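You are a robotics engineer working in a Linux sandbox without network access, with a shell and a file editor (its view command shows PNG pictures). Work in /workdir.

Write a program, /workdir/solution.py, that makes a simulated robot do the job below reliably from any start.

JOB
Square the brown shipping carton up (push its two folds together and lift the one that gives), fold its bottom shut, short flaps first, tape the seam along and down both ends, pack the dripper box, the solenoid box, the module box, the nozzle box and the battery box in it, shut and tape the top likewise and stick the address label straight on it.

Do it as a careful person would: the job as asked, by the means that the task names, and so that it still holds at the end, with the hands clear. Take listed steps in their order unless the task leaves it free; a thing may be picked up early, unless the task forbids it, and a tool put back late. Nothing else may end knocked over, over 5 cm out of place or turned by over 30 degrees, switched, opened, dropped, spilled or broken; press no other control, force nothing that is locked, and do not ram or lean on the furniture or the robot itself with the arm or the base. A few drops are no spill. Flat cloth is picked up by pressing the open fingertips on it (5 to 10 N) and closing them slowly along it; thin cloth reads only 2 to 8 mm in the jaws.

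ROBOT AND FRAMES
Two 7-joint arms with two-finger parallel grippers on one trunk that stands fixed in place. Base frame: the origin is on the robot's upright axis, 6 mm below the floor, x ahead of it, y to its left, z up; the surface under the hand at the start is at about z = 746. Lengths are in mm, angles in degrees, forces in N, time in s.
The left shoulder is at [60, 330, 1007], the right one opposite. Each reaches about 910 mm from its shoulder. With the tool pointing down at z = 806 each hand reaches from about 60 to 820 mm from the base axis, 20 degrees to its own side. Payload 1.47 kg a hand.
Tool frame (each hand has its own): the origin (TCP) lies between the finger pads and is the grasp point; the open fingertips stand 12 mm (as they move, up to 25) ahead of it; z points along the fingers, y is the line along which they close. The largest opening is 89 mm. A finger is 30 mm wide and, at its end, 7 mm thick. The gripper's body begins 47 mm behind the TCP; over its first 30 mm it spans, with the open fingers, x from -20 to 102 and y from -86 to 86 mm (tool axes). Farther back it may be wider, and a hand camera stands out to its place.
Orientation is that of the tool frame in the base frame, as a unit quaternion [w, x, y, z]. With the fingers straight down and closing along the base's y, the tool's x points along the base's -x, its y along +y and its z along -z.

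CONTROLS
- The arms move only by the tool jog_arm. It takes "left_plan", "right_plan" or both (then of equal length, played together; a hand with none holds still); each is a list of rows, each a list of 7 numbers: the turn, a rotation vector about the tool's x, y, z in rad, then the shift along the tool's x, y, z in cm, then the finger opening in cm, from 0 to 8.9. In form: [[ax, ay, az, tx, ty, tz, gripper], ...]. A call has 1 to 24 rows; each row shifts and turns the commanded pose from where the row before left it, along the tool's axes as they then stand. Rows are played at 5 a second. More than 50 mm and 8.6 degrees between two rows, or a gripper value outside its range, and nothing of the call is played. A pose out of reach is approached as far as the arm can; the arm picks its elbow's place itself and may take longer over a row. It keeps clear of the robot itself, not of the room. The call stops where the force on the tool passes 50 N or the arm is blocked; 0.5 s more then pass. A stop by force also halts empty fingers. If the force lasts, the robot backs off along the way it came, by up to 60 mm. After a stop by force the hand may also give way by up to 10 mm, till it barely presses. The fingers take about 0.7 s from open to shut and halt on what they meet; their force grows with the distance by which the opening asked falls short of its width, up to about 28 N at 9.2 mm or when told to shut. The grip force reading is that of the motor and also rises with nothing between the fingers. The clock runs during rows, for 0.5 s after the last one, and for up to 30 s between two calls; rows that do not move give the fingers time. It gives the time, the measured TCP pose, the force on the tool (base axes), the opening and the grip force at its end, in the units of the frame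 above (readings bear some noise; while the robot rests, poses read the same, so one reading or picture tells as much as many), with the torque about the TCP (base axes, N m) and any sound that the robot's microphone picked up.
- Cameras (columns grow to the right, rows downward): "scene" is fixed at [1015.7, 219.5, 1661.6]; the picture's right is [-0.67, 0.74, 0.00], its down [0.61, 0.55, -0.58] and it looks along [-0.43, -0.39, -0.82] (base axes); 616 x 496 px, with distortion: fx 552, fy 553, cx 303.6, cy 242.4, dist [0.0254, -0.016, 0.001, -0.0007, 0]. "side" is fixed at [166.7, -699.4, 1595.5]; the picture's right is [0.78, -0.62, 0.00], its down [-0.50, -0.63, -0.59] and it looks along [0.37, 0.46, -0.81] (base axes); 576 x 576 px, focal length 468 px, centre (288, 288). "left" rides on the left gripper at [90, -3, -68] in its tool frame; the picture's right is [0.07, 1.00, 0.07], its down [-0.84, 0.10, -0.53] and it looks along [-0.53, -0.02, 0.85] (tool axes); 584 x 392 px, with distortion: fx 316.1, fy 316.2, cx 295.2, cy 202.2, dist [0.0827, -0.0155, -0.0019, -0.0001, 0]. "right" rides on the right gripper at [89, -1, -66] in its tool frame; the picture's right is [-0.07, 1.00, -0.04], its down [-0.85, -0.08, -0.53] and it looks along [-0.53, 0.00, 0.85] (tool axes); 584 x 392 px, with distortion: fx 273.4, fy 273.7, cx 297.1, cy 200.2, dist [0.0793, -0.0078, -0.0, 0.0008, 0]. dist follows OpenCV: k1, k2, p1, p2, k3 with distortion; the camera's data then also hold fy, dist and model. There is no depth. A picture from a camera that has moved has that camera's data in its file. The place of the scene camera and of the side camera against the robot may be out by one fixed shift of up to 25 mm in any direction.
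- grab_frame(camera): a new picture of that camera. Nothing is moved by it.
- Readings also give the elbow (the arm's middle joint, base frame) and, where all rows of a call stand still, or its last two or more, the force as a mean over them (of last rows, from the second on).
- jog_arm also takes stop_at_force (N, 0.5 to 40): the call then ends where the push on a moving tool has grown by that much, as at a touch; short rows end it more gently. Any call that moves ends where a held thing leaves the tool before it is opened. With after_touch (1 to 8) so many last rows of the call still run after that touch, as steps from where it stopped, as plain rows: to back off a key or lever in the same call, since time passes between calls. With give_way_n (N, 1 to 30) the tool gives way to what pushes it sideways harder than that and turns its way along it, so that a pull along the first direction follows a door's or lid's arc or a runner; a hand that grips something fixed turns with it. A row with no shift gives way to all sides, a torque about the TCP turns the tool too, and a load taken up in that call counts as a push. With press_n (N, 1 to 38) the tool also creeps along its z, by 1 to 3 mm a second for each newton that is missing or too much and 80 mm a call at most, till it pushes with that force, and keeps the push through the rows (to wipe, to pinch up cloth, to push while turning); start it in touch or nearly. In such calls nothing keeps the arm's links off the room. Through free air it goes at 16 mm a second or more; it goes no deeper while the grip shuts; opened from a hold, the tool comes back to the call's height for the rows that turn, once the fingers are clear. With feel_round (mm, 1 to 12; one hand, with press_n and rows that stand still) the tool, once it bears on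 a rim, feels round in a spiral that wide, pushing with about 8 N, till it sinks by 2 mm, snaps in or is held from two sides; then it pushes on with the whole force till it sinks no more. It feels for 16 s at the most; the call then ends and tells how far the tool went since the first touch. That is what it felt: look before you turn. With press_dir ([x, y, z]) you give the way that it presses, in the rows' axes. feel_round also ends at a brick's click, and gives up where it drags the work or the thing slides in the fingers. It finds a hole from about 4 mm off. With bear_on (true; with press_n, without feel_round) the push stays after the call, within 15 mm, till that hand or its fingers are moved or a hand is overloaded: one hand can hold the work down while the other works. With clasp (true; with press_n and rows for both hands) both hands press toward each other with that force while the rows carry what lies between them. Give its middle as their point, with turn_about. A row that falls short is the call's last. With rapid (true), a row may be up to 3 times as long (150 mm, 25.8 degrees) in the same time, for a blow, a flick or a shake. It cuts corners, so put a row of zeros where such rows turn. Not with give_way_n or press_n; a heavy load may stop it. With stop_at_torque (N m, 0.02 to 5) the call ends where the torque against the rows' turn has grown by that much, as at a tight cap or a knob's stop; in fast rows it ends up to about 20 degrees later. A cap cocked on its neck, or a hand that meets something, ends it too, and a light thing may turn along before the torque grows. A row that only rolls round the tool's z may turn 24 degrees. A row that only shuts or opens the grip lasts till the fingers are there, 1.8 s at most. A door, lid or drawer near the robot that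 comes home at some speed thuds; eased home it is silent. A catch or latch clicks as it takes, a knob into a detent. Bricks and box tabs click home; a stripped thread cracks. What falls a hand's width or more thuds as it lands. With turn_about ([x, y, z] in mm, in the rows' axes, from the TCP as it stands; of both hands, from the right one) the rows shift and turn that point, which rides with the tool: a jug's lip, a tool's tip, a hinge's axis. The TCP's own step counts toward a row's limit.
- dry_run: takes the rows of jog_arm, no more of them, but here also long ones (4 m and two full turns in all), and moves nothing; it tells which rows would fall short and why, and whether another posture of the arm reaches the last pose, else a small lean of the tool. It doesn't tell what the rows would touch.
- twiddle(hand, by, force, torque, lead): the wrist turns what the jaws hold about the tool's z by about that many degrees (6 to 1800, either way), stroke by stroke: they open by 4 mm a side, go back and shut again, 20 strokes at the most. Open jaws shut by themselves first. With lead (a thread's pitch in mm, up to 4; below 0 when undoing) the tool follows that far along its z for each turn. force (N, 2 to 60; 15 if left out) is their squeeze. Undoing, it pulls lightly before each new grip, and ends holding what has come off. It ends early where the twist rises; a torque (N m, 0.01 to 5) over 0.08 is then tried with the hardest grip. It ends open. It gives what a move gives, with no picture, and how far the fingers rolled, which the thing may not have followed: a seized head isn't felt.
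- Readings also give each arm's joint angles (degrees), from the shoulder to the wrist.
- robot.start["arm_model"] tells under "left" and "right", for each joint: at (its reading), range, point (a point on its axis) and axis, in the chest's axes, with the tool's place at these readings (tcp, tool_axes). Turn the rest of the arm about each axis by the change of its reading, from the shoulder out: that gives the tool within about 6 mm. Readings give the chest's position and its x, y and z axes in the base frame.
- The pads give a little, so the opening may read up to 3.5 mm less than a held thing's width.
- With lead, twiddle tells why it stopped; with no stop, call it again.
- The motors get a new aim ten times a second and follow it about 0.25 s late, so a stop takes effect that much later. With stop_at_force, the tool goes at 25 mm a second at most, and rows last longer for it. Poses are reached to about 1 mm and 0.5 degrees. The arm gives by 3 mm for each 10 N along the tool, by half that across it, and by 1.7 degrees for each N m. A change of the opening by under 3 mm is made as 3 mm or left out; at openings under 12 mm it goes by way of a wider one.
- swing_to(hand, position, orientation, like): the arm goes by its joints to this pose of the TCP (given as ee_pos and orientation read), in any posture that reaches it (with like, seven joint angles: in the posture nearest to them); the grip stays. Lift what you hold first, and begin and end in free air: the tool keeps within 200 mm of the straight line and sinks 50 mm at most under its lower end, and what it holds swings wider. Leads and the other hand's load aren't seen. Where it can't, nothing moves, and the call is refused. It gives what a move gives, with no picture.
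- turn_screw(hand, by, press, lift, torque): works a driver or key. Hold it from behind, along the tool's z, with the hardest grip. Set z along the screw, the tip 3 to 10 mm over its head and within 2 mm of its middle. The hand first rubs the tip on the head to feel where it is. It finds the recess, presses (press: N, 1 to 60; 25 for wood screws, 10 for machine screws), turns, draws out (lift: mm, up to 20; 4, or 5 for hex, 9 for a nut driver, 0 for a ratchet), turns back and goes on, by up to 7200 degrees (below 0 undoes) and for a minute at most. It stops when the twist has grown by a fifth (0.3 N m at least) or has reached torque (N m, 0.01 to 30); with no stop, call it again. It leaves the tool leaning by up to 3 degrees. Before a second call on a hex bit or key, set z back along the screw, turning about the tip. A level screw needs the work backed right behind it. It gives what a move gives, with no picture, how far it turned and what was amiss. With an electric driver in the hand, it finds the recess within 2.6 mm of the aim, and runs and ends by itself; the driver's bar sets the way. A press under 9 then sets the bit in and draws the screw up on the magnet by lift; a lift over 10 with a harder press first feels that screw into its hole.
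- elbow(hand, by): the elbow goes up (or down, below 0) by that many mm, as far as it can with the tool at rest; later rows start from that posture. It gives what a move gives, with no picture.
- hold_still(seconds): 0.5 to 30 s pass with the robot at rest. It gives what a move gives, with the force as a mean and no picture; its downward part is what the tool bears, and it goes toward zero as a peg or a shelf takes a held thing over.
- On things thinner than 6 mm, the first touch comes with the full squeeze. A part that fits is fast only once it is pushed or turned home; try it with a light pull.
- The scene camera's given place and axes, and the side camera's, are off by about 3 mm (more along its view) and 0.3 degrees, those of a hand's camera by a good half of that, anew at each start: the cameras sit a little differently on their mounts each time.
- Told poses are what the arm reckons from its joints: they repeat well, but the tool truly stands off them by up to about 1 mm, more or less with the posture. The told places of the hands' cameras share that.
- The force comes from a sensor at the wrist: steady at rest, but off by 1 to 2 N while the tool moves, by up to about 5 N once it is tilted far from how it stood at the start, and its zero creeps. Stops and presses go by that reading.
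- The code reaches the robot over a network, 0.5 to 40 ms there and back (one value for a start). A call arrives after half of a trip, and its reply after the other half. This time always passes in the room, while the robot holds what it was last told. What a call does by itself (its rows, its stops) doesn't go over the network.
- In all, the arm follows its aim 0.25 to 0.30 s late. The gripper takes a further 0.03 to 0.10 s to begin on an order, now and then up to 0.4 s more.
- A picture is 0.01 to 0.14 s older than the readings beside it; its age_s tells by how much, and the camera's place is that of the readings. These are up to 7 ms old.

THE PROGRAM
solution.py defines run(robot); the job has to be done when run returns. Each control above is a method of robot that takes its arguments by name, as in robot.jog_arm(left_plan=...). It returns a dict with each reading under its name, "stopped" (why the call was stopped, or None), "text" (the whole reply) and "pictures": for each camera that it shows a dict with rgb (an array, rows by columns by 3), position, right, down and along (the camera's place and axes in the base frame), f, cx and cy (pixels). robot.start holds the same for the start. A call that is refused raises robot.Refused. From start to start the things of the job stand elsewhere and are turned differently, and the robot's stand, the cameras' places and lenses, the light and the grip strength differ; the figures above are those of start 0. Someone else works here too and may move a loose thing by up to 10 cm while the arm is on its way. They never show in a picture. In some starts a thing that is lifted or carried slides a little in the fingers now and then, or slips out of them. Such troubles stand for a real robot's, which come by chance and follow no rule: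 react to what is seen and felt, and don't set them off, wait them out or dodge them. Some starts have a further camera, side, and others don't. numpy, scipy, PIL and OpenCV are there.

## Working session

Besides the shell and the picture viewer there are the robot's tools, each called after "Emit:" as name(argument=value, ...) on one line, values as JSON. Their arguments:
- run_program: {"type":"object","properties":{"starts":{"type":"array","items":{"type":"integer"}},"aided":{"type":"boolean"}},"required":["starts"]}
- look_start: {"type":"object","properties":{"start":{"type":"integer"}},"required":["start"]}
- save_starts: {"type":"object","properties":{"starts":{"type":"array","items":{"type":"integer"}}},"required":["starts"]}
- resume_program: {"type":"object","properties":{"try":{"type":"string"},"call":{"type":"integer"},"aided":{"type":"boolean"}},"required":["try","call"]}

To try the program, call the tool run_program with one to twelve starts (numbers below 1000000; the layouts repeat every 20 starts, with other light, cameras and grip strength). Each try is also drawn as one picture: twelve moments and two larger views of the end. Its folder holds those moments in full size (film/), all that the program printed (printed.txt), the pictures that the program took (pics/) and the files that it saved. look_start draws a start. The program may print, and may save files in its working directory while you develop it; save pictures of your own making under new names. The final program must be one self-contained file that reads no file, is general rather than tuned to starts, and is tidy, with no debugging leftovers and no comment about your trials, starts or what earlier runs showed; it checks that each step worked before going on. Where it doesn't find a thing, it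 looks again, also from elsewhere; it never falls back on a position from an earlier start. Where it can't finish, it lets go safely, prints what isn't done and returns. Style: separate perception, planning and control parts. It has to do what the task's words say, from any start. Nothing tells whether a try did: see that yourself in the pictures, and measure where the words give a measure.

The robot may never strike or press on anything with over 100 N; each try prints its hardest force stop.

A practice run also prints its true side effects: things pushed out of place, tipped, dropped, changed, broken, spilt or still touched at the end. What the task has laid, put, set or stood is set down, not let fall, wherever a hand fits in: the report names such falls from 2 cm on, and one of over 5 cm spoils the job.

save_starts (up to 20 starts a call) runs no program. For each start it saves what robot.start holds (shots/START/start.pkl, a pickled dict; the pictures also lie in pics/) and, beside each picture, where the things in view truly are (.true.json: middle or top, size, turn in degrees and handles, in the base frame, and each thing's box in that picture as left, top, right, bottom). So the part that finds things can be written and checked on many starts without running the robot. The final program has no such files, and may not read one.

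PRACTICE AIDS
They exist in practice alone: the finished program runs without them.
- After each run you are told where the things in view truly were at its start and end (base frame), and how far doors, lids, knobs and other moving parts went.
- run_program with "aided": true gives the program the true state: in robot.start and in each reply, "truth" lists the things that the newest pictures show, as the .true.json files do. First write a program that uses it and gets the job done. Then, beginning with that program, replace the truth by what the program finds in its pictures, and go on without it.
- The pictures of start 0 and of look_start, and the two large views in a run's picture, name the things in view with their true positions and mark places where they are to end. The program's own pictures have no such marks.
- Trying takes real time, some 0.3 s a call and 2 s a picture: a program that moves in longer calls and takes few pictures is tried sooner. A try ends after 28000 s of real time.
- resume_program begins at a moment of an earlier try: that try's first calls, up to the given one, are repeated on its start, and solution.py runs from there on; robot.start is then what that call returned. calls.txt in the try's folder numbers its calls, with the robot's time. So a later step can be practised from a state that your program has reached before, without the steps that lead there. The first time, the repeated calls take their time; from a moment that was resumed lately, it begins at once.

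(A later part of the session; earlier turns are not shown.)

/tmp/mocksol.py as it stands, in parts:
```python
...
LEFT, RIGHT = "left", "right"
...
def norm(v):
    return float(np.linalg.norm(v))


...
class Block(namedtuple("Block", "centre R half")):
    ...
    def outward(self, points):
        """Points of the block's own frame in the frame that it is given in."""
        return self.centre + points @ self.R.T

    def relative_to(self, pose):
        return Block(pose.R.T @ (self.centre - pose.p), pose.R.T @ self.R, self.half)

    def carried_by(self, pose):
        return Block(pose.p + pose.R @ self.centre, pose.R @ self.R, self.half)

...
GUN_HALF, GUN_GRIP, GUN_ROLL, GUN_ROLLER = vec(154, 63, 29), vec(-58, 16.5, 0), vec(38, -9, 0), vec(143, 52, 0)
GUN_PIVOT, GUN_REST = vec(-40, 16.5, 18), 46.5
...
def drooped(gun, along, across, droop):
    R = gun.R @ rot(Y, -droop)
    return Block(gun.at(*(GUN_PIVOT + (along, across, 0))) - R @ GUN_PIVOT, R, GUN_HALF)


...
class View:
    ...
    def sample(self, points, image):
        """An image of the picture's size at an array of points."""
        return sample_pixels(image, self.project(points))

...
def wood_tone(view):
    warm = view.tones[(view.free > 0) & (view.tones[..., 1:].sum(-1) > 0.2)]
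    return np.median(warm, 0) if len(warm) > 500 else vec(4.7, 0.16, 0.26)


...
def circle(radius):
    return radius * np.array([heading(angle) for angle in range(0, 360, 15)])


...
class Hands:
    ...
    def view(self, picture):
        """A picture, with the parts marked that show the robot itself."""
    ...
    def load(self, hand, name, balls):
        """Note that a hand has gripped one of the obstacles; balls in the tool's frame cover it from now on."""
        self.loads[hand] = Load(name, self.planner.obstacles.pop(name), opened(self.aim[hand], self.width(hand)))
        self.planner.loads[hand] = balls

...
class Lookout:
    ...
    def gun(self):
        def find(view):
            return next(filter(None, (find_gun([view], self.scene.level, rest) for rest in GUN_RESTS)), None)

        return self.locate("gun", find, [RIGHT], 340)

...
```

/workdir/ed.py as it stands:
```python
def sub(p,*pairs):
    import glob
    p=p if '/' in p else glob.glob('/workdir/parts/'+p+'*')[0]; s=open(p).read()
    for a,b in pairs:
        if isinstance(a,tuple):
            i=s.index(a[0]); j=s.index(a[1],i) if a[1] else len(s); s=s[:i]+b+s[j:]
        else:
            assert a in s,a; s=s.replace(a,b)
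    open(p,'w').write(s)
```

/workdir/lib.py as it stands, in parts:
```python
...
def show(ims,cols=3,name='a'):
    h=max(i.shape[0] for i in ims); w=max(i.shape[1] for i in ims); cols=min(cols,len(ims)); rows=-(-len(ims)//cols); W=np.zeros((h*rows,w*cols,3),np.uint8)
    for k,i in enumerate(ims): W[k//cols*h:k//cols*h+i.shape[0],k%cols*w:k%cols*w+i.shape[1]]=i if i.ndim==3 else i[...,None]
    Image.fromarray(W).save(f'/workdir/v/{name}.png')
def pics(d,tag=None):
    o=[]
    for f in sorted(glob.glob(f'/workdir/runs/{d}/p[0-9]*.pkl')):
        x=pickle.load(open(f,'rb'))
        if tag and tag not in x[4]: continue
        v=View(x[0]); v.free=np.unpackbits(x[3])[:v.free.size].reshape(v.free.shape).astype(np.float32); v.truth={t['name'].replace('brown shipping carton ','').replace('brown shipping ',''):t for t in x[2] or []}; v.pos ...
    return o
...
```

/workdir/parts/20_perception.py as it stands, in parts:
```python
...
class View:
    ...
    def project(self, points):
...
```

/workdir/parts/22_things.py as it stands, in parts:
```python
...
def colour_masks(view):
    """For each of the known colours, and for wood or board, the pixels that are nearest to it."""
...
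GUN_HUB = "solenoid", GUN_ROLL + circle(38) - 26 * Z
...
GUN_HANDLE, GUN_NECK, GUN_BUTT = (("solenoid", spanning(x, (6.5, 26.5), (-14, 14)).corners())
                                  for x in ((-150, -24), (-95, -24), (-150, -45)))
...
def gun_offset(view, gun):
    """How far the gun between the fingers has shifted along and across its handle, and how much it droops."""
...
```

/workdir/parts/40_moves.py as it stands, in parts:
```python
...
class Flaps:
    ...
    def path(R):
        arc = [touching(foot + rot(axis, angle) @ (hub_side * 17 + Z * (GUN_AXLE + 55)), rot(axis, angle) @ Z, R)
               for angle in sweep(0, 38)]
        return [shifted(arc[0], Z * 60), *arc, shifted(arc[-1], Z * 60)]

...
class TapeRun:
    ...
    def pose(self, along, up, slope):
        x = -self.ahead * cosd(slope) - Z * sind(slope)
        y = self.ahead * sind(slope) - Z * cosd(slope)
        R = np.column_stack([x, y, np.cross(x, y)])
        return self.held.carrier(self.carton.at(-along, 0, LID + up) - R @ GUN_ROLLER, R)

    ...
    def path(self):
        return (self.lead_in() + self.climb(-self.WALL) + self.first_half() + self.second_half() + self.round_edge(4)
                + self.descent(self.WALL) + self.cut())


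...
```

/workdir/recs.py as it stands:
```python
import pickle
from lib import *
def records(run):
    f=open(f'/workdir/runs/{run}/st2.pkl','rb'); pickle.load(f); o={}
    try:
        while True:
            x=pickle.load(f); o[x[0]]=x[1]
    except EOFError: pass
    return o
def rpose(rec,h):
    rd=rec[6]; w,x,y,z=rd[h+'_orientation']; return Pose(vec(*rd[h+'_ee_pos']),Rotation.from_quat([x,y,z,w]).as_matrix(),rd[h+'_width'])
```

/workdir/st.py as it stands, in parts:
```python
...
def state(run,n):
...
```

```bash
cd /workdir; cat st.py; cat > inhand.py <<'E'
"""inhand.py run from to: the gun's grip point in the tool frame, printed when it changes"""
import pickle,sys,glob,numpy as np
from scipy.spatial.transform import Rotation
f=open(sorted(glob.glob(f'runs/{sys.argv[1]}*'))[-1]+'/st2.pkl','rb'); pickle.load(f); last=None; out=[]
try:
    while True:
        n,x=pickle.load(f); r=x[0]; t=x[1].get('red tape gun')
        if not t or not int(sys.argv[2])<=n<=int(sys.argv[3]): continue
        if not 15<r['right_width']<30: last=None; continue
        w,a,b,c=r['right_orientation']; R=Rotation.from_quat([a,b,c,w]).as_matrix(); d=(np.array(t['centre'])-r['right_ee_pos'])@R
        if np.linalg.norm(d)<150 and (last is None or np.linalg.norm(d-last)>2.5): out.append(('\n' if last is None else '')+f"#{n}{d.round().astype(int).tolist()}"+(f" g{r['right_grip_force']}" if last is None and 'right_grip_force' in r else '')); last=d
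except EOFError: pass
print(*out)
E
python3 - <<'E'
import pickle
f=open('runs/069_start78/st2.pkl','rb'); pickle.load(f); n,x=pickle.load(f); print([type(a) for a in x], list(x[0])[:12] if isinstance(x[0],dict) else x[0])
E
for r in 069_start78 069_start75 069_start76 066_start73 066_start71 066_start70 066_start69 062_start47 062_start44; do echo -n "== $r"; python3 inhand.py $r 0 700 | tr -d ' ' | cut -c1-200; done
```

```text
from plan_view import *
from plan_view import _dec
def state(run,n):
    f=open(f'runs/{run}/st2.pkl','rb'); pickle.load(f); rec=None
    try:
        while True:
            x=pickle.load(f)
            if x[0]==n: rec=x[1]
    except EOFError: pass
    aim,T,S,s0,ob,lo,rd,js=_dec(rec); P=MotionPlanner(s0); P.obstacles=ob; P.loads=lo; c=Scene(P); c.__dict__.update(js[1])
    h=object.__new__(Hands); h.reading=rd; h.planner=P; h.aim=aim; h.T=T; h.loads=S.get('loads',{}); return h,c
if __name__=='__main__':
    h,c=state(sys.argv[1],int(sys.argv[2]))
    for hd in OTHER:
        C,r,_=h.bulk(hd); C=C[0]; D,s,_=h.bulk(OTHER[hd]); g=np.linalg.norm(C[:,None]-D[0],axis=-1)-r[:,None]-s
        print(hd,h.joints(hd),'elbow',C[2],'wrist',C[6],'self',round(h.planner.arms[hd].self_clearance(C,r)),'other',round(g.min()),{n:(round((b.distance(C)-r).min()),int((b.distance(C)-r).argmin())) for n,b in c.obstacles.items() if (b.distance(C)-r).min()<100})
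[<class 'dict'>, <class 'dict'>, <class 'dict'>, <class 'dict'>, <class 'dict'>, <class 'dict'>, <class 'dict'>, <class 'list'>] ['left', 'right']
== 069_start78== 069_start75== 069_start76== 066_start73== 066_start71== 066_start70== 066_start69== 062_start47== 062_start44Traceback (most recent call last):
  File "/workdir/inhand.py", line 9, in <module>
    if not 15<r['right_width']<30: last=None; continue
              ~^^^^^^^^^^^^^^^
KeyError: 'right_width'
Traceback (most recent call last):
  File "/workdir/inhand.py", line 9, in <module>
    if not 15<r['right_width']<30: last=None; continue
              ~^^^^^^^^^^^^^^^
KeyError: 'right_width'
Traceback (most recent call last):
  File "/workdir/inhand.py", line 9, in <module>
    if not 15<r['right_width']<30: last=None; continue
              ~^^^^^^^^^^^^^^^
KeyError: 'right_width'
Traceback (most recent call last):
  File "/workdir/inhand.py", line 9, in <module>
    if not 15<r['right_width']<30: last=None; continue
              ~^^^^^^^^^^^^^^^
KeyError: 'right_width'
Traceback (most recent call last):
  File "/workdir/inhand.py", line 9, in <module>
    if not 15<r['right_width']<30: last=None; continue
              ~^^^^^^^^^^^^^^^
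KeyError: 'right_width'
Traceback (most recent call last):
  File "/workdir/inhand.py", line 9, in <module>
    if not 15<r['right_width']<30: last=None; continue
              ~^^^^^^^^^^^^^^^
KeyError: 'right_width'
Traceback (most recent call last):
  File "/workdir/inhand.py", line 9, in <module>
    if not 15<r['right_width']<30: last=None; continue
              ~^^^^^^^^^^^^^^^
KeyError: 'right_width'
Traceback (most recent call last):
  File "/workdir/inhand.py", line 9, in <module>
    if not 15<r['right_width']<30: last=None; continue
              ~^^^^^^^^^^^^^^^
KeyError: 'right_width'
Traceback (most recent call last):
  File "/workdir/inhand.py", line 9, in <module>
    if not 15<r['right_width']<30: last=None; continue
              ~^^^^^^^^^^^^^^^
KeyError: 'right_width'
```

```bash
cd /workdir && sed -i 's/r=x\[0\]; t=/r=x[6]; t=/' inhand.py; for r in 069_start78 069_start75 069_start76 066_start73 066_start71 066_start70 066_start69 062_start47 062_start44; do echo -n "== $r"; python3 inhand.py $r 0 700 2>&1 | tr -d ' ' | cut -c1-170 | head -9; done
```

```text
== 069_start78
#116[41,-18,41]g24.9#117[39,-17,43]#172[43,-16,46]
#183[-97,-17,51]g25.3#184[-59,-16,105]#185[-56,-16,107]#187[-10,-16,119]#188[60,-16,100]#189[75,-17,86]
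#438[43,-17,43]g24.3#439[41,-17,45]#444[45,-17,49]
#455[42,-17,41]g24.3#456[41,-17,44]
#472[43,-17,42]g24.6#474[42,-18,44]
== 069_start75
#126[41,-17,41]g23.5#128[41,-18,44]#132[44,-17,48]#149[43,-21,48]#150[45,-17,48]
== 069_start76
#104[41,-17,40]g20.2#160[41,-16,42]
#401[43,-17,42]g20.1#404[42,-17,44]
#507[42,-17,41]g19.8#526[40,-18,43]
#603[42,-17,42]g19.6#605[41,-17,45]
== 066_start73
#103[42,-18,42]g21.8#104[41,-17,44]
#368[42,-18,41]g22.1#369[40,-17,43]
== 066_start71
#123[45,-16,44]g24.0#124[43,-16,47]
#144[46,-16,43]g24.1#145[44,-16,47]#167[42,-21,46]#169[42,-27,45]#170[44,-17,46]
== 066_start70
#121[54,-17,29]g27.9#122[54,-17,33]#123[51,-16,41]#176[55,-17,30]
#395[50,-17,37]g27.7#396[49,-17,39]#397[47,-17,43]#452[50,-17,38]
== 066_start69
#99[43,-16,41]g21.0#100[42,-16,44]#119[43,-19,43]
#385[44,-16,42]g21.0#386[43,-16,45]#400[43,-19,45]
== 062_start47
#114[40,-17,41]g28.0
#363[41,-17,41]g27.8
#372[42,-17,42]g27.9
== 062_start44
#127[42,-18,42]g24.3#128[40,-17,44]#163[43,-16,43]#169[45,-17,48]
#401[51,-18,28]g25.4#402[51,-18,31]#403[49,-17,39]#456[52,-18,29]
#505[42,-18,40]g25.2#506[41,-18,43]#541[42,-16,42]#546[45,-16,45]
```

```bash
cd /workdir && sed -n 112,200p parts/22_things.py; cat lib.py; cat t_droop.py; sed -n 1,60p parts/20_perception.py
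```

```text
    box_lies_at.r = score, (at_height(best, 0) - at_height(start, 0)) @ box.R, best[2] - start[2]
    return view.sees(box.points(10)).mean() < 0.15 or score > 0 and norm((best - start)[:2]) < 10


def circle(radius):
    return radius * np.array([heading(angle) for angle in range(0, 360, 15)])


# Parts of the tape gun by colour and outline, and the ways that it can rest: its attitude,
# the height of the roll's axle, and the parts that tell.
GUN_HUB = "solenoid", GUN_ROLL + circle(38) - 26 * Z
GUN_HUB_BACK = "solenoid", GUN_ROLL + circle(38)[14:23] + 24 * Z
GUN_TAPE = "orange", np.vstack([GUN_ROLL + circle(55) + side * TAPE * Z for side in (-1, 1)])
GUN_PLATE = "grey", np.array([(-41, -21, 28), (64, -21, 28), (143, 52, 28), (-41, 35, 28)])
GUN_HANDLE, GUN_NECK, GUN_BUTT = (("solenoid", spanning(x, (6.5, 26.5), (-14, 14)).corners())
                                  for x in ((-150, -24), (-95, -24), (-150, -45)))
GUN_RESTS = {"flat": (rot(X, 180), GUN_HALF[2], (GUN_HUB, GUN_HANDLE)),
             "upside down": (np.eye(3), GUN_HALF[2], (GUN_BUTT, GUN_PLATE, GUN_HUB_BACK)),
             "on edge": (rot(Y, -12) @ rot(X, -90), GUN_AXLE, (GUN_TAPE, GUN_HANDLE))}


def colour_outlines(views, name):
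    return Outlines(views, [2.0 * colour_masks(view)[name] - 1 for view in views])


def gun_offset(view, gun):
    """How far the gun between the fingers has shifted along and across its handle, and how much it droops."""
    view.uncover()
    red = colour_outlines([view], "solenoid")
    score, best = climb(lambda x: sum(red.weight(drooped(gun, *x).outward(part), gun.centre) for _, part in (GUN_HUB, GUN_NECK)),
                        [vec(along, 0, droop) for along in range(-30, 31, 10) for droop in range(-8, 45, 4)], vec(3, 1, 2))
    return best if score > 1500 else np.full(3, np.inf)


def find_gun(views, level, rest="flat"):
    """The tape gun as it rests in a given way. For one on edge, which edge is left open."""
    attitude, height, parts = GUN_RESTS[rest]
    outlines = {colour: colour_outlines(views, colour) for colour, _ in parts}
    main_colour, middle = parts[0][0], parts[0][1].mean(0)
    z = level + height + attitude[2] @ (middle - GUN_ROLL)

    def gun_of(x):
        R = rot(Z, x[2]) @ attitude
        return Block(at_height(x, z) - R @ middle, R, GUN_HALF)

    found = []
    for seed in seeds(views, [colour_masks(view)[main_colour] for view in views], z, 1300, 50, 4):
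        score, best = climb(lambda x: sum(outlines[colour].weight(gun_of(x).outward(part), seed) for colour, part in parts),
                            [vec(*seed[:2], yaw) for yaw in range(0, 360, 6)], vec(5, 5, 3))
        gun = gun_of(best)
        if all(share(views, colour, gun.outward(np.linspace(part.mean(0), part, 6)[1:5])) > 0.6 for colour, part in parts):
            found.append((score, gun))
    return max(found, key=score_of, default=(0, None))[1]


def over_bench(view, bench):
    """The pixels that look onto the bench, or onto something that stands on it."""
    mask = np.zeros(view.free.shape, np.uint8)
    points = Block(bench.at(0, 0, bench.half[2]), bench.R, (bench.half - 12) * (1, 1, 0)).points(20)
    cv2.fillConvexPoly(mask, cv2.convexHull(view.project(points[view.depth(points) > 100]).astype(np.int32)), 1)
    return mask > 0


def white_outlines(views):
    masks = [colour_masks(view)["white"].astype(np.uint8) for view in views]
    return Outlines(views, [2.0 * cv2.morphologyEx(mask, cv2.MORPH_CLOSE, np.ones((5, 5))) - 1 for mask in masks])


def label_lies_at(view, place):
    """Whether the label lies near a place and in line with it."""
    white, start = white_outlines([view]), vec(*place.centre[:2], place.yaw)
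    score, best = climb(lambda x: white.weight(placed(x, place.centre[2], x[2], LABEL_HALF).corners(), place.centre),
                        [start], vec(6, 6, 5))
    return score > 2000 and (np.abs(best - start) < (20, 20, 7)).all()


def find_label(views, bench):
    """The white label on its dark feeder."""
    z = bench.at(0, 0, bench.half[2])[2] + 2 * FEEDER_HALF[2] + 0.4
    masks, zones = [colour_masks(view) for view in views], [over_bench(view, bench) for view in views]
    white = white_outlines(views)
    dark = Outlines(views, [(2.0 * mask["dark"] - 1) * zone for mask, zone in zip(masks, zones)])
    found = []
    for seed in seeds(views, [mask["dark"] & zone for mask, zone in zip(masks, zones)], z, 1500, 80, 4):
        def score(x):
            label = placed(x, z, x[2], LABEL_HALF)
            feeder, hidden = feeder_under(label), Block(label.at(12, 0, 0), label.R, LABEL_HALF - 12 * X)
            return (white.weight(label.corners(), seed)
                    + 0.3 * (dark.weight(feeder.corners(), seed) - dark.weight(hidden.corners(), seed)))
import glob, pickle
exec(''.join(open(f).read() for f in sorted(glob.glob('/workdir/parts/*.py'))))
np.set_printoptions(precision=1, suppress=True, linewidth=200)
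def start(k): return pickle.load(open(f'/workdir/shots/{k}/start.pkl','rb'))
from PIL import Image
def pic(run,n,cam): 
    x=pickle.load(open(glob.glob(f'/workdir/runs/{run:03d}_*/p{n:04d}_{cam}.pkl')[0],'rb')); return View(x[0]),x[1],x[2]
def ortho(v,O,a,b,ra,rb,res=.25,grid=20):
    A=np.arange(*ra,res); B=np.arange(*rb,res)
    im=v.sample(O+A[None,:,None]*a+B[:,None,None]*b,v.rgb).copy()
    if grid:
        o=im.copy()
        for x in range(math.ceil(ra[0]/grid)*grid,int(ra[1]),grid): k=int((x-ra[0])/res); cv2.line(o,(k,0),(k,len(B)),(0,255,255),1); cv2.putText(im,str(x),(k+2,12),0,.4,(255,255,0)); cv2.putText(o,str(x),(k+2,12),0,.4,(255,255,0))
        for x in range(math.ceil(rb[0]/grid)*grid,int(rb[1]),grid): k=int((x-rb[0])/res); cv2.line(o,(0,k),(len(A),k),(0,255,255),1); cv2.putText(im,str(x),(2,k-2),0,.4,(255,255,0)); cv2.putText(o,str(x),(2,k-2),0,.4,(255,255,0))
        im=(im*.7+o*.3).astype(np.uint8)
    return im
def show(ims,cols=3,name='a'):
    h=max(i.shape[0] for i in ims); w=max(i.shape[1] for i in ims); cols=min(cols,len(ims)); rows=-(-len(ims)//cols); W=np.zeros((h*rows,w*cols,3),np.uint8)
    for k,i in enumerate(ims): W[k//cols*h:k//cols*h+i.shape[0],k%cols*w:k%cols*w+i.shape[1]]=i if i.ndim==3 else i[...,None]
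    Image.fromarray(W).save(f'/workdir/v/{name}.png')
def pics(d,tag=None):
    o=[]
    for f in sorted(glob.glob(f'/workdir/runs/{d}/p[0-9]*.pkl')):
        x=pickle.load(open(f,'rb'))
        if tag and tag not in x[4]: continue
        v=View(x[0]); v.free=np.unpackbits(x[3])[:v.free.size].reshape(v.free.shape).astype(np.float32); v.truth={t['name'].replace('brown shipping carton ','').replace('brown shipping ',''):t for t in x[2] or []}; v.poses={h:Pose(*p[2]) for h,p in x[1].items()}; v.file=f; v.tag=x[4]; o.append(v)
    return o
from types import SimpleNamespace as NS
from tr import truth as _truth
def truth(k): return {n.replace('brown shipping carton ','').replace('brown shipping ',''):t for n,t in _truth(k).items()}
def sviews(k):
    s=start(k); h=Hands(NS(start=s)); return [h.view(s['pictures'][c]) for c in OTHER]
def tblock(t): return Block(vec(*t['centre']),rot(Z,t['yaw']),vec(*t['size'])/2)
from st import *
from recs import *
for d in sorted(x.split('/')[-1] for g in sys.argv[1:] for x in glob.glob('runs/'+g)):
    first=None
    for v in pics(d,'present_gun'):
        n=int(v.file.split('/p')[-1][:4])
        if 'picture' in v.tag: continue
        h,c=state(d,n)
        if 'take_gun' in v.tag: first=gun_offset(v,c.obstacles['gun']); continue
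        _,gun,grasp=h.loads[RIGHT]; held=gun.relative_to(grasp); g=held.carried_by(h.pose(RIGHT)); m=gun_offset(v,g); t=h.T['red tape gun']
        tilt=math.degrees(math.acos(-g.R[2,2])); true=(t['tilt']-tilt)/math.sin(math.radians(85))
        try: later=[state(d,n+k)[0].T['red tape gun']['tilt'] for k in (2,12,14)]
        except: later=0
        print(d[:3],d[9:],n,'lean',round(math.degrees(math.acos(-grasp.R[2,2]))),'first',first,'now',m,'true droop',round(true,1),'true shift',(t['centre']-drooped(g,0,0,true).centre)@g.R,later)
# ======================================================================================
# PERCEPTION
# ======================================================================================

def sample_pixels(image, pixels):
    flat = pixels.astype(np.float32).reshape(-1, 2)
    values = cv2.remap(image, np.pad(flat, ((0, -len(flat) % 1024), (0, 0))).reshape(-1, 1024, 2), None, cv2.INTER_LINEAR)
    return values.reshape((-1,) + image.shape[2:])[:len(flat)].reshape(pixels.shape[:-1] + image.shape[2:])


class View:
    """One picture together with the camera that took it."""

    def __init__(self, picture):
        self.rgb = np.asarray(picture["rgb"])
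        self.position = vec(*picture["position"])
        self.axes = np.array([picture["right"], picture["down"], picture["along"]], float)
        self.K = np.array([[picture["f"], 0, picture["cx"]],
                           [0, picture.get("fy", picture["f"]), picture["cy"]], [0, 0, 1.]])
        self.distortion = vec(*picture.get("dist", np.zeros(5)))
        red, green, blue = np.log(cv2.GaussianBlur(self.rgb.astype(np.float32), (0, 0), 0.7) + 8).transpose(2, 0, 1)
        self.tones = np.dstack([(red + green + blue) / 3, red - green, green - blue])
        self.free = np.zeros(self.rgb.shape[:2], np.float32)
        self.masks = None
        self.uncover()

    def depth(self, points):
        return (points - self.position) @ self.axes[2]

    def project(self, points):
        local = (np.asarray(points, float) - self.position) @ self.axes.T
        depth = np.maximum(local[..., 2], 1e-3)
        x, y = local[..., 0] / depth, local[..., 1] / depth
        r2 = np.minimum(x * x + y * y, 2.5)
        k1, k2, p1, p2, k3 = self.distortion
        gain = 1 + r2 * (k1 + r2 * (k2 + r2 * k3))
        x, y = np.clip(x, -9, 9), np.clip(y, -9, 9)
        return np.stack([self.K[0, 0] * (x * gain + 2 * p1 * x * y + p2 * (r2 + 2 * x * x)) + self.K[0, 2],
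                         self.K[1, 1] * (y * gain + p1 * (r2 + 2 * y * y) + 2 * p2 * x * y) + self.K[1, 2]], -1)

    def rays(self, pixels):
        flat = cv2.undistortPoints(np.asarray(pixels, float).reshape(-1, 1, 2), self.K, self.distortion).reshape(-1, 2)
        return np.column_stack([flat, np.ones(len(flat))]) @ self.axes

    def on_level(self, pixels, z):
        rays = self.rays(pixels)
        return self.position + rays * ((z - self.position[2]) / rays[:, 2:])

    def sample(self, points, image):
        """An image of the picture's size at an array of points."""
        return sample_pixels(image, self.project(points))

    def sees(self, points):
        return self.sample(points, self.free) > 0.99

    def uncover(self):
        self.free[2:-2, 2:-2] = 1

    def cover(self, blocks):
        """Mark what some blocks hide."""
```

```bash
cd /workdir && sed -n 60,101p parts/20_perception.py; sed -n 1,32p parts/22_things.py; grep -n "def drooped" -A6 parts/*.py; python3 t_droop.py '069*' '066*' 2>&1 | cut -c1-125; cat > /tmp/a.py <<'E'
import sys; sys.path.insert(0,'/workdir')
from st import *
ims=[]
for v in pics('069_start78','present_gun'):
    n=int(v.file.split('/p')[-1][:4])
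    if n not in (443,) and not (120<n<135): continue
    if 'picture' in v.tag or 'take_gun' in v.tag: continue
    h,c=state('069_start78',n); _,gun,grasp=h.loads[RIGHT]; g=gun.relative_to(grasp).carried_by(h.pose(RIGHT)); m=gun_offset(v,g)
    im=v.rgb.copy(); k=colour_masks(v)['solenoid']; im[k]=(im[k]*.5+(0,0,127)).astype(np.uint8)
    for x,col in ((m,(255,255,0)),((0,0,2.5),(0,255,0))):
        for _,part in (GUN_HUB,GUN_NECK): cv2.polylines(im,[cv2.convexHull(v.project(drooped(g,*x).outward(part)).astype(np.int32))],True,col,1)
    ims+=[v.rgb,im]
show(ims[-4:],2)
E
python3 /tmp/a.py
```

```text
        """Mark what some blocks hide."""
        for block in blocks:
            points = block._replace(half=block.half + 2).points(25)
            points = points[self.depth(points) > 25]
            if len(points) > 2:
                cv2.fillConvexPoly(self.free, cv2.convexHull(self.project(points).astype(np.int32)), 0)


def level_grid(origin, yaw, along, across):
    """Points on the level of the origin, by their distances along a heading and to its left."""
    return origin + np.asarray(along)[:, None, None] * heading(yaw) + np.asarray(across)[None, :, None] * heading(yaw + 90)


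Edge = namedtuple("Edge", "yaw distance")


def bench_edge(views, level, yaws, distances):
    """The line, by its outward heading and its distance from the robot, past which warm wood gives way to grey."""
    found = []
    for yaw in yaws:
        grid = level_grid(Z * level, yaw, distances, np.arange(-1000, 1000, 16))
        total = np.zeros(len(distances) - 3)
        for view in views:
            warmth, seen = view.sample(grid, view.tones)[..., 1:].sum(-1), view.sees(grid)
            beyond = np.maximum.accumulate(np.where(seen, warmth, -1)[::-1])[::-1]
            total += (np.clip(warmth[:-3] - beyond[3:], 0, 0.15) * (seen[:-3] & seen[3:] & (beyond[3:] < 0.3))).sum(1)
        total = ndimage.uniform_filter1d(total, 3)
        found.append((total.max(), Edge(yaw, distances[total.argmax():][:4].mean())))
    strength, edge = max(found)
    if strength < 0.8:
        raise Failed("an edge of the bench is not to be seen")
    return edge


def find_bench(views, level):
    """The bench, from its left end and its front edge."""
    end = bench_edge(views, level, np.arange(56, 125.), np.arange(250, 1000, 4.))
    front = bench_edge(views, level, end.yaw + np.arange(85, 96.), np.arange(-560, -120, 4.))
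    return spanning((-front.distance, 730 - front.distance), (end.distance - 1400, end.distance), (level - 100, level),
                    R=rot(Z, front.yaw - 180))


COLOURS = {"dripper": (-0.45, 0.42), "solenoid": (0.68, 0.12), "module": (-0.45, 0.02), "nozzle": (-0.28, -0.40),
           "battery": (0.14, 0.9), "tape": (0.42, 0.66), "grey": (0.0, 0.0)}


def wood_tone(view):
    warm = view.tones[(view.free > 0) & (view.tones[..., 1:].sum(-1) > 0.2)]
    return np.median(warm, 0) if len(warm) > 500 else vec(4.7, 0.16, 0.26)


def colour_masks(view):
    """For each of the known colours, and for wood or board, the pixels that are nearest to it."""
    if view.masks is None:
        wood = wood_tone(view)
        cast = np.clip(wood[1:] - (0.15, 0.24), -0.12, 0.12) / 2
        palette = {**{name: cast + colour for name, colour in COLOURS.items()}, "wood": wood[1:]}
        nearest = np.argmin([np.square(view.tones[..., 1:] - colour.astype(np.float32)).sum(-1) for colour in palette.values()], 0)
        view.masks = {name: nearest == i for i, name in enumerate(palette)}
        view.masks["orange"] = view.masks["tape"] | view.masks["battery"]
        view.masks["white"] = view.masks["grey"] & (view.tones[..., 0] > wood[0] + 0.15)
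        view.masks["dark"] = view.masks["grey"] & (view.tones[..., 0] < wood[0] - 0.15)
    return view.masks


def blobs(view, mask, z, least_area):
    """The middles of a mask's patches on a level, with their areas there."""
    mask = cv2.morphologyEx((mask * view.free).astype(np.uint8), cv2.MORPH_OPEN, np.ones((3, 3)))
    _, _, stats, middles = cv2.connectedComponentsWithStats(mask)
    if len(middles) < 2:
        return []
    points = view.on_level(middles[1:], z)
    areas = stats[1:, cv2.CC_STAT_AREA] * (view.depth(points) / view.K[0, 0]) ** 2
    return [(area, point) for area, point in zip(areas, points)
parts/10_geometry.py:223:def drooped(gun, along, across, droop):
parts/10_geometry.py-224-    R = gun.R @ rot(Y, -droop)
parts/10_geometry.py-225-    return Block(gun.at(*(GUN_PIVOT + (along, across, 0))) - R @ GUN_PIVOT, R, GUN_HALF)
parts/10_geometry.py-226-
parts/10_geometry.py-227-
parts/10_geometry.py-228-def label_blocks(label):
parts/10_geometry.py-229-    """The label with a rim around it, and the space under it, which is not to be reached from above."""
066 69 108 lean 44 first [0.1 0.4 1.5] now [-1.5 -0.2  4.4] true droop 3.4 true shift [ 1.3 -1.3 -0.8] [90, 90, 90]
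066 69 392 lean 44 first [-0.6  0.   1.2] now [ 0.1 -0.5  5. ] true droop 3.6 true shift [ 3.2 -1.5 -0.1] [91, 91, 91]
066 70 127 lean 28 first [-0.5 -1.3  1.9] now [-0.1  0.4 12.6] true droop 15.4 true shift [ 3.1 -0.3  1.4] [92, 92, 93]
066 70 402 lean 36 first [-1.7 -1.1  2.7] now [0.3 0.3 7.9] true droop 9.8 true shift [ 3.  -1.2  0.6] [91, 92, 92]
066 71 129 lean 44 first [ 1.6 -2.1  3. ] now [-0.7 -1.4  8.2] true droop 4.5 true shift [ 4.1 -0.4  1.9] [48, 0, 0]
066 71 150 lean 44 first [ 0.8 -0.3  2.9] now [ 1.  -1.3  7.4] true droop 3.6 true shift [ 4.2 -1.1  1.4] [91, 92, 92]
066 73 110 lean 44 first [ 2.3 -0.4  0.5] now [1.3 0.6 4.7] true droop 3.6 true shift [ 0.8 -0.5  0.7] [92, 92, 91]
066 73 375 lean 44 first [1.1 0.3 0.3] now [-0.5  0.4  4.3] true droop 3.6 true shift [-0.4 -0.3  0.5] [91, 91, 91]
069 75 134 lean 44 first [ 0.3 -0.5  2.1] now [2.1 0.6 5.9] true droop 4.3 true shift [ 5.8 -1.3  0.9] [92, 92, 91]
069 76 112 lean 44 first [ 1.5 -1.5  0.7] now [-0.5 -0.4  1.7] true droop 2.7 true shift [-0.4 -1.  -0.4] [90, 90, 90]
069 76 408 lean 44 first [ 1.7 -1.3  0.1] now [ 1.3 -0.1  3. ] true droop 3.0 true shift [ 1.4 -0.3  0.6] [91, 92, 91]
069 76 514 lean 44 first [ 1.  -1.4  1.1] now [ 0.2 -0.1  1.7] true droop 2.8 true shift [-0.2 -0.1  0.6] [91, 91, 91]
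069 76 611 lean 44 first [ 1.5 -1.4  0.6] now [ 0.9 -0.2  4.6] true droop 4.3 true shift [ 0.5 -1.   1.3] [92, 92, 92]
069 78 127 lean 44 first [-1.  -0.8  1.8] now [-1.3 -1.2  5.8] true droop 3.7 true shift [-0.2 -1.3  1.3] [91, 91, 91]
069 78 443 lean 44 first [-0.2 -0.5  1.4] now [-2.4 -1.  16.4] true droop 3.6 true shift [ 2.4 -0.8  0.8] [4, 0, 3]
069 78 459 lean 44 first [ 0.7 -0.9  1.6] now [-3.  -1.3 14.5] true droop 3.4 true shift [ 1.4 -0.7 -0.2] [3, 0, 4]
```

View /workdir/v/a.png

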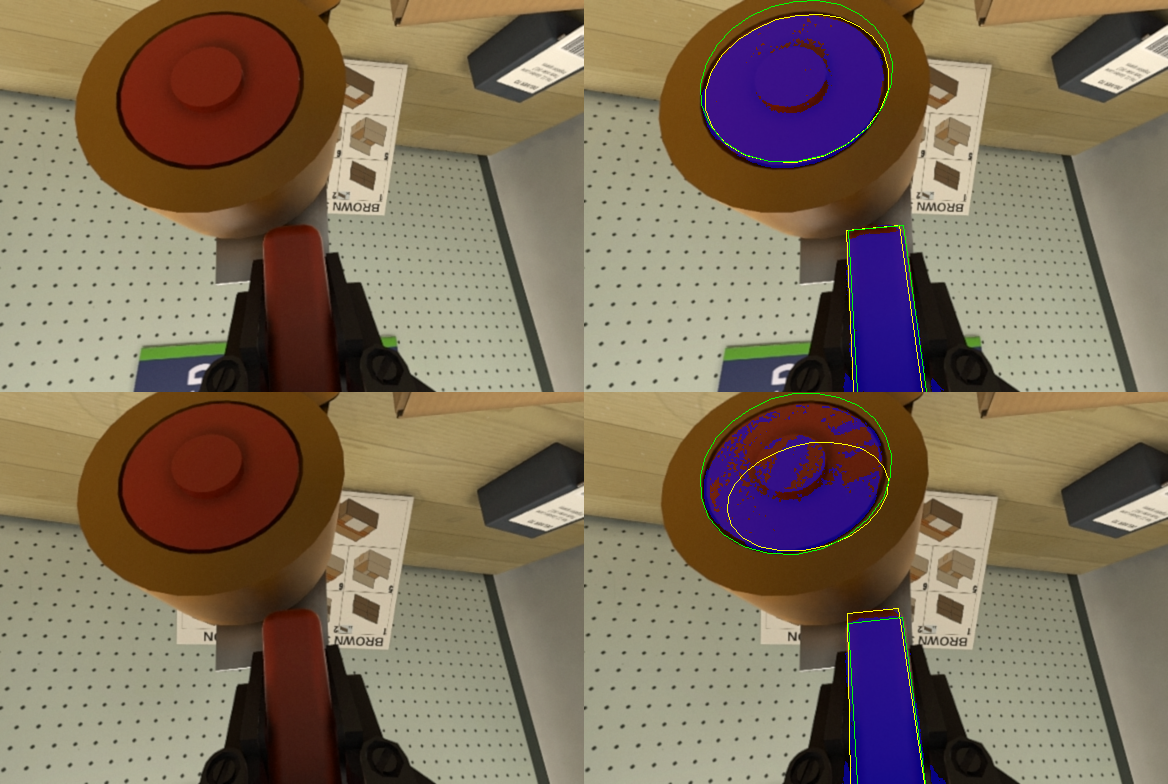

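```bash
cd /workdir && cat > /tmp/a.py <<'E'
import sys; sys.path.insert(0,'/workdir')
from st import *
for d in ('069_start78','069_start75','069_start76','066_start71','066_start70','062_start44','062_start47'):
  for v in pics(d,'present_gun'):
    n=int(v.file.split('/p')[-1][:4])
    if 'picture' in v.tag or 'take_gun' in v.tag: continue
    h,c=state(d,n); _,gun,grasp=h.loads[RIGHT]; g=drooped(gun.relative_to(grasp).carried_by(h.pose(RIGHT)),0,0,GUN_REST+1-math.degrees(math.acos(-grasp.R[2,2])))
    np.set_printoptions(precision=2)
    print(d[9:],n,'hub',np.median(v.sample(g.outward(GUN_ROLL+circle(25)-26*Z),v.tones),0)[1:],'roll',np.median(v.sample(g.outward(GUN_ROLL+circle(47)-25*Z),v.tones),0)[1:],'wood',wood_tone(v)[1:]); break
E
python3 /tmp/a.py; grep -n '"solenoid"' parts/*.py | cut -c1-140
```

```text
78 127 hub [1.05 0.6 ] roll [0.43 1.17] wood [0.4  0.43]
75 134 hub [1.01 0.05] roll [0.44 0.66] wood [0.45 0.17]
76 112 hub [0.83 0.09] roll [0.27 0.42] wood [0.35 0.21]
71 129 hub [0.99 0.12] roll [0.48 0.62] wood [0.49 0.16]
70 127 hub [0. 0.] roll [0. 0.] wood [0.4  0.26]
44 138 hub [1.01 0.1 ] roll [0.46 0.67] wood [0.44 0.26]
47 119 hub [0.8  0.22] roll [0.24 0.57] wood [0.25 0.36]
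parts/10_geometry.py:205:BOX_SIZES = {"dripper": vec(80, 50, 40), "solenoid": vec(75, 44, 44), "module": vec(70, 45, 34),
parts/22_things.py:1:COLOURS = {"dripper": (-0.45, 0.42), "solenoid": (0.68, 0.12), "module": (-0.45, 0.02), "nozzle": (-0.28, -0.40),
parts/22_things.py:122:GUN_HUB = "solenoid", GUN_ROLL + circle(38) - 26 * Z
parts/22_things.py:123:GUN_HUB_BACK = "solenoid", GUN_ROLL + circle(38)[14:23] + 24 * Z
parts/22_things.py:126:GUN_HANDLE, GUN_NECK, GUN_BUTT = (("solenoid", spanning(x, (6.5, 26.5), (-14, 14)).corners())
parts/22_things.py:140:    red = colour_outlines([view], "solenoid")
parts/55_lookout.py:119:        return facing if share([view], "solenoid", ring) > 0.75 else -facing
```

```bash
cd /workdir && python3 - <<'E'
from ed import sub
sub('22',('"tape": (0.42, 0.66), "grey"','"tape": (0.42, 0.66), "scarlet": (1.05, 0.35), "grey"'),
 ('''        view.masks["orange"]''','''        view.masks["red"] = view.masks["solenoid"] = view.masks["solenoid"] | view.masks["scarlet"]
        view.masks["orange"]'''),
 ('GUN_HUB = "solenoid"','GUN_HUB = "red"'),('GUN_HUB_BACK = "solenoid"','GUN_HUB_BACK = "red"'),('(("solenoid", spanning','(("red", spanning'),('[view], "solenoid")','[view], "red")'))
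sub('55',('"solenoid", ring','"red", ring'))
E
python3 t_droop.py '069_start78' | cut -c1-90; cat > /tmp/a.py <<'E'
import sys; sys.path.insert(0,'/workdir')
from st import *
vs=pics('069_start91'); print([(v.file[-15:],v.position.round()) for v in vs])
show([cv2.resize(v.rgb,None,fx=.6,fy=.6,interpolation=cv2.INTER_AREA) for v in vs],3)
for n in (6,15):
    h,c=state('069_start91',n)
    for k in ('wall','back','bench'): b=c.obstacles[k]; print(n,k,round(b.yaw),(b.centre@b.R-b.half),(b.centre@b.R+b.half))
E
python3 /tmp/a.py
```

```text
069 78 127 lean 44 first [ 0.8 -0.8  2.1] now [-1.2 -1.2  5.5] true droop 3.7 true shift [
069 78 443 lean 44 first [-0.4 -0.4  1. ] now [ 0.7 -1.4  5.7] true droop 3.6 true shift [
069 78 459 lean 44 first [ 0.5 -0.8  1.1] now [-0.2 -1.7  4.5] true droop 3.4 true shift [
[('/p0001_left.pkl', array([ 366.,  117., 1081.])), ('p0002_right.pkl', array([ 353., -210., 1123.])), ('p0004_right.pkl', array([ 426., -525., 1210.])), ('p0006_right.pkl', array([ 417., -175., 1211.])), ('p0013_right.pkl', array([ 471., -345., 1193.])), ('p0015_right.pkl', array([ 398., -619., 1225.]))]
6 wall -36 [-2145.   339.   690.] [3855. 2588. 3690.]
6 back -36 [ 1220. -3412.   690.] [3855. 2588. 3690.]
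6 bench -36 [  480. -1412.   640.] [1230.  588.  740.]
15 wall -37 [-2149.    335.    698.3] [3851.  2584.  3698.3]
15 back -37 [ 1216.  -3416.    698.3] [3851.  2584.  3698.3]
15 bench -37 [  476.  -1416.    648.3] [1226.   584.   748.3]
```

View /workdir/v/a.png

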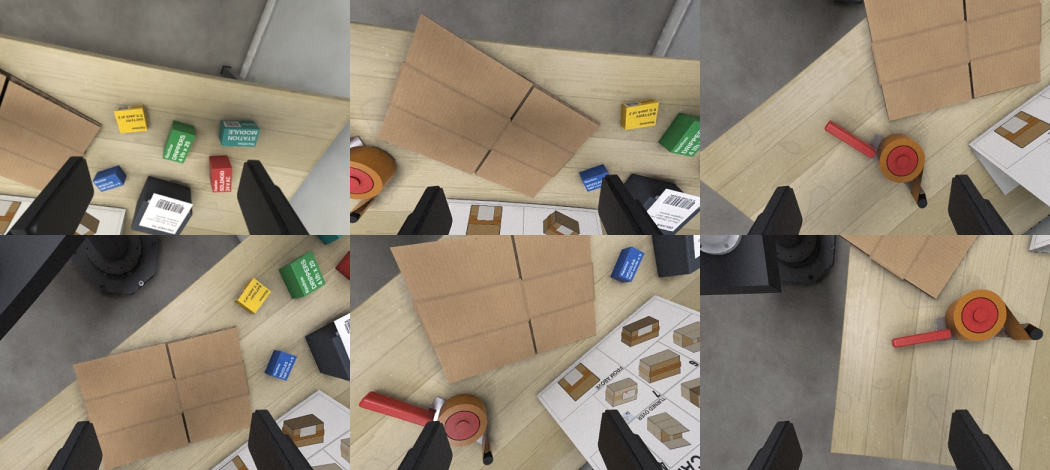

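Emit:
save_starts(starts=[200,201,202,203,204,205,206,207,208,209,210,211,212,213,214,215,216,217,218,219])

```text
shots/200: start.pkl, pics/000_scene.true.json, pics/000_right.true.json, pics/000_left.true.json, pics/000_side.true.json
shots/201: start.pkl, pics/000_scene.true.json, pics/000_right.true.json, pics/000_left.true.json, pics/000_side.true.json
shots/202: start.pkl, pics/000_scene.true.json, pics/000_right.true.json, pics/000_left.true.json, pics/000_side.true.json
shots/203: start.pkl, pics/000_scene.true.json, pics/000_right.true.json, pics/000_left.true.json, pics/000_side.true.json
shots/204: start.pkl, pics/000_scene.true.json, pics/000_right.true.json, pics/000_left.true.json, pics/000_side.true.json
shots/205: start.pkl, pics/000_scene.true.json, pics/000_right.true.json, pics/000_left.true.json, pics/000_side.true.json
shots/206: start.pkl, pics/000_scene.true.json, pics/000_right.true.json, pics/000_left.true.json, pics/000_side.true.json
shots/207: start.pkl, pics/000_scene.true.json, pics/000_right.true.json, pics/000_left.true.json, pics/000_side.true.json
shots/208: start.pkl, pics/000_scene.true.json, pics/000_right.true.json, pics/000_left.true.json, pics/000_side.true.json
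shots/209: start.pkl, pics/000_scene.true.json, pics/000_right.true.json, pics/000_left.true.json, pics/000_side.true.json
shots/210: start.pkl, pics/000_scene.true.json, pics/000_right.true.json, pics/000_left.true.json, pics/000_side.true.json
shots/211: start.pkl, pics/000_scene.true.json, pics/000_right.true.json, pics/000_left.true.json, pics/000_side.true.json
shots/212: start.pkl, pics/000_scene.true.json, pics/000_right.true.json, pics/000_left.true.json, pics/000_side.true.json
shots/213: start.pkl, pics/000_scene.true.json, pics/000_right.true.json, pics/000_left.true.json, pics/000_side.true.json
shots/214: start.pkl, pics/000_scene.true.json, pics/000_right.true.json, pics/000_left.true.json, pics/000_side.true.json
shots/215: start.pkl, pics/000_scene.true.json, pics/000_right.true.json, pics/000_left.true.json, pics/000_side.true.json
shots/216: start.pkl, pics/000_scene.true.json, pics/000_right.true.json, pics/000_left.true.json, pics/000_side.true.json
shots/217: start.pkl, pics/000_scene.true.json, pics/000_right.true.json, pics/000_left.true.json, pics/000_side.true.json
shots/218: start.pkl, pics/000_scene.true.json, pics/000_right.true.json, pics/000_left.true.json, pics/000_side.true.json
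shots/219: start.pkl, pics/000_scene.true.json, pics/000_right.true.json, pics/000_left.true.json, pics/000_side.true.json
```

Emit:
save_starts(starts=[220,221,222,223,224,225,226,227,228,229,230,231,232,233,234,235,236,237,238,239])

```text
shots/220: start.pkl, pics/000_scene.true.json, pics/000_right.true.json, pics/000_left.true.json, pics/000_side.true.json
shots/221: start.pkl, pics/000_scene.true.json, pics/000_right.true.json, pics/000_left.true.json, pics/000_side.true.json
shots/222: start.pkl, pics/000_scene.true.json, pics/000_right.true.json, pics/000_left.true.json, pics/000_side.true.json
shots/223: start.pkl, pics/000_scene.true.json, pics/000_right.true.json, pics/000_left.true.json, pics/000_side.true.json
shots/224: start.pkl, pics/000_scene.true.json, pics/000_right.true.json, pics/000_left.true.json, pics/000_side.true.json
shots/225: start.pkl, pics/000_scene.true.json, pics/000_right.true.json, pics/000_left.true.json, pics/000_side.true.json
shots/226: start.pkl, pics/000_scene.true.json, pics/000_right.true.json, pics/000_left.true.json, pics/000_side.true.json
shots/227: start.pkl, pics/000_scene.true.json, pics/000_right.true.json, pics/000_left.true.json, pics/000_side.true.json
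shots/228: start.pkl, pics/000_scene.true.json, pics/000_right.true.json, pics/000_left.true.json, pics/000_side.true.json
shots/229: start.pkl, pics/000_scene.true.json, pics/000_right.true.json, pics/000_left.true.json, pics/000_side.true.json
shots/230: start.pkl, pics/000_scene.true.json, pics/000_right.true.json, pics/000_left.true.json, pics/000_side.true.json
shots/231: start.pkl, pics/000_scene.true.json, pics/000_right.true.json, pics/000_left.true.json, pics/000_side.true.json
shots/232: start.pkl, pics/000_scene.true.json, pics/000_right.true.json, pics/000_left.true.json, pics/000_side.true.json
shots/233: start.pkl, pics/000_scene.true.json, pics/000_right.true.json, pics/000_left.true.json, pics/000_side.true.json
shots/234: start.pkl, pics/000_scene.true.json, pics/000_right.true.json, pics/000_left.true.json, pics/000_side.true.json
shots/235: start.pkl, pics/000_scene.true.json, pics/000_right.true.json, pics/000_left.true.json, pics/000_side.true.json
shots/236: start.pkl, pics/000_scene.true.json, pics/000_right.true.json, pics/000_left.true.json, pics/000_side.true.json
shots/237: start.pkl, pics/000_scene.true.json, pics/000_right.true.json, pics/000_left.true.json, pics/000_side.true.json
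shots/238: start.pkl, pics/000_scene.true.json, pics/000_right.true.json, pics/000_left.true.json, pics/000_side.true.json
shots/239: start.pkl, pics/000_scene.true.json, pics/000_right.true.json, pics/000_left.true.json, pics/000_side.true.json
```

Emit:
save_starts(starts=[240,241,242,243,244,245,246,247,248,249,250,251,252,253,254,255,256,257,258,91])

```text
shots/240: start.pkl, pics/000_scene.true.json, pics/000_right.true.json, pics/000_left.true.json, pics/000_side.true.json
shots/241: start.pkl, pics/000_scene.true.json, pics/000_right.true.json, pics/000_left.true.json, pics/000_side.true.json
shots/242: start.pkl, pics/000_scene.true.json, pics/000_right.true.json, pics/000_left.true.json, pics/000_side.true.json
shots/243: start.pkl, pics/000_scene.true.json, pics/000_right.true.json, pics/000_left.true.json, pics/000_side.true.json
shots/244: start.pkl, pics/000_scene.true.json, pics/000_right.true.json, pics/000_left.true.json, pics/000_side.true.json
shots/245: start.pkl, pics/000_scene.true.json, pics/000_right.true.json, pics/000_left.true.json, pics/000_side.true.json
shots/246: start.pkl, pics/000_scene.true.json, pics/000_right.true.json, pics/000_left.true.json, pics/000_side.true.json
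shots/247: start.pkl, pics/000_scene.true.json, pics/000_right.true.json, pics/000_left.true.json, pics/000_side.true.json
shots/248: start.pkl, pics/000_scene.true.json, pics/000_right.true.json, pics/000_left.true.json, pics/000_side.true.json
shots/249: start.pkl, pics/000_scene.true.json, pics/000_right.true.json, pics/000_left.true.json, pics/000_side.true.json
shots/250: start.pkl, pics/000_scene.true.json, pics/000_right.true.json, pics/000_left.true.json, pics/000_side.true.json
shots/251: start.pkl, pics/000_scene.true.json, pics/000_right.true.json, pics/000_left.true.json, pics/000_side.true.json
shots/252: start.pkl, pics/000_scene.true.json, pics/000_right.true.json, pics/000_left.true.json, pics/000_side.true.json
shots/253: start.pkl, pics/000_scene.true.json, pics/000_right.true.json, pics/000_left.true.json, pics/000_side.true.json
shots/254: start.pkl, pics/000_scene.true.json, pics/000_right.true.json, pics/000_left.true.json, pics/000_side.true.json
shots/255: start.pkl, pics/000_scene.true.json, pics/000_right.true.json, pics/000_left.true.json, pics/000_side.true.json
shots/256: start.pkl, pics/000_scene.true.json, pics/000_right.true.json, pics/000_left.true.json, pics/000_side.true.json
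shots/257: start.pkl, pics/000_scene.true.json, pics/000_right.true.json, pics/000_left.true.json, pics/000_side.true.json
shots/258: start.pkl, pics/000_scene.true.json, pics/000_right.true.json, pics/000_left.true.json, pics/000_side.true.json
shots/91: start.pkl, pics/000_scene.true.json, pics/000_right.true.json, pics/000_left.true.json, pics/000_side.true.json
```

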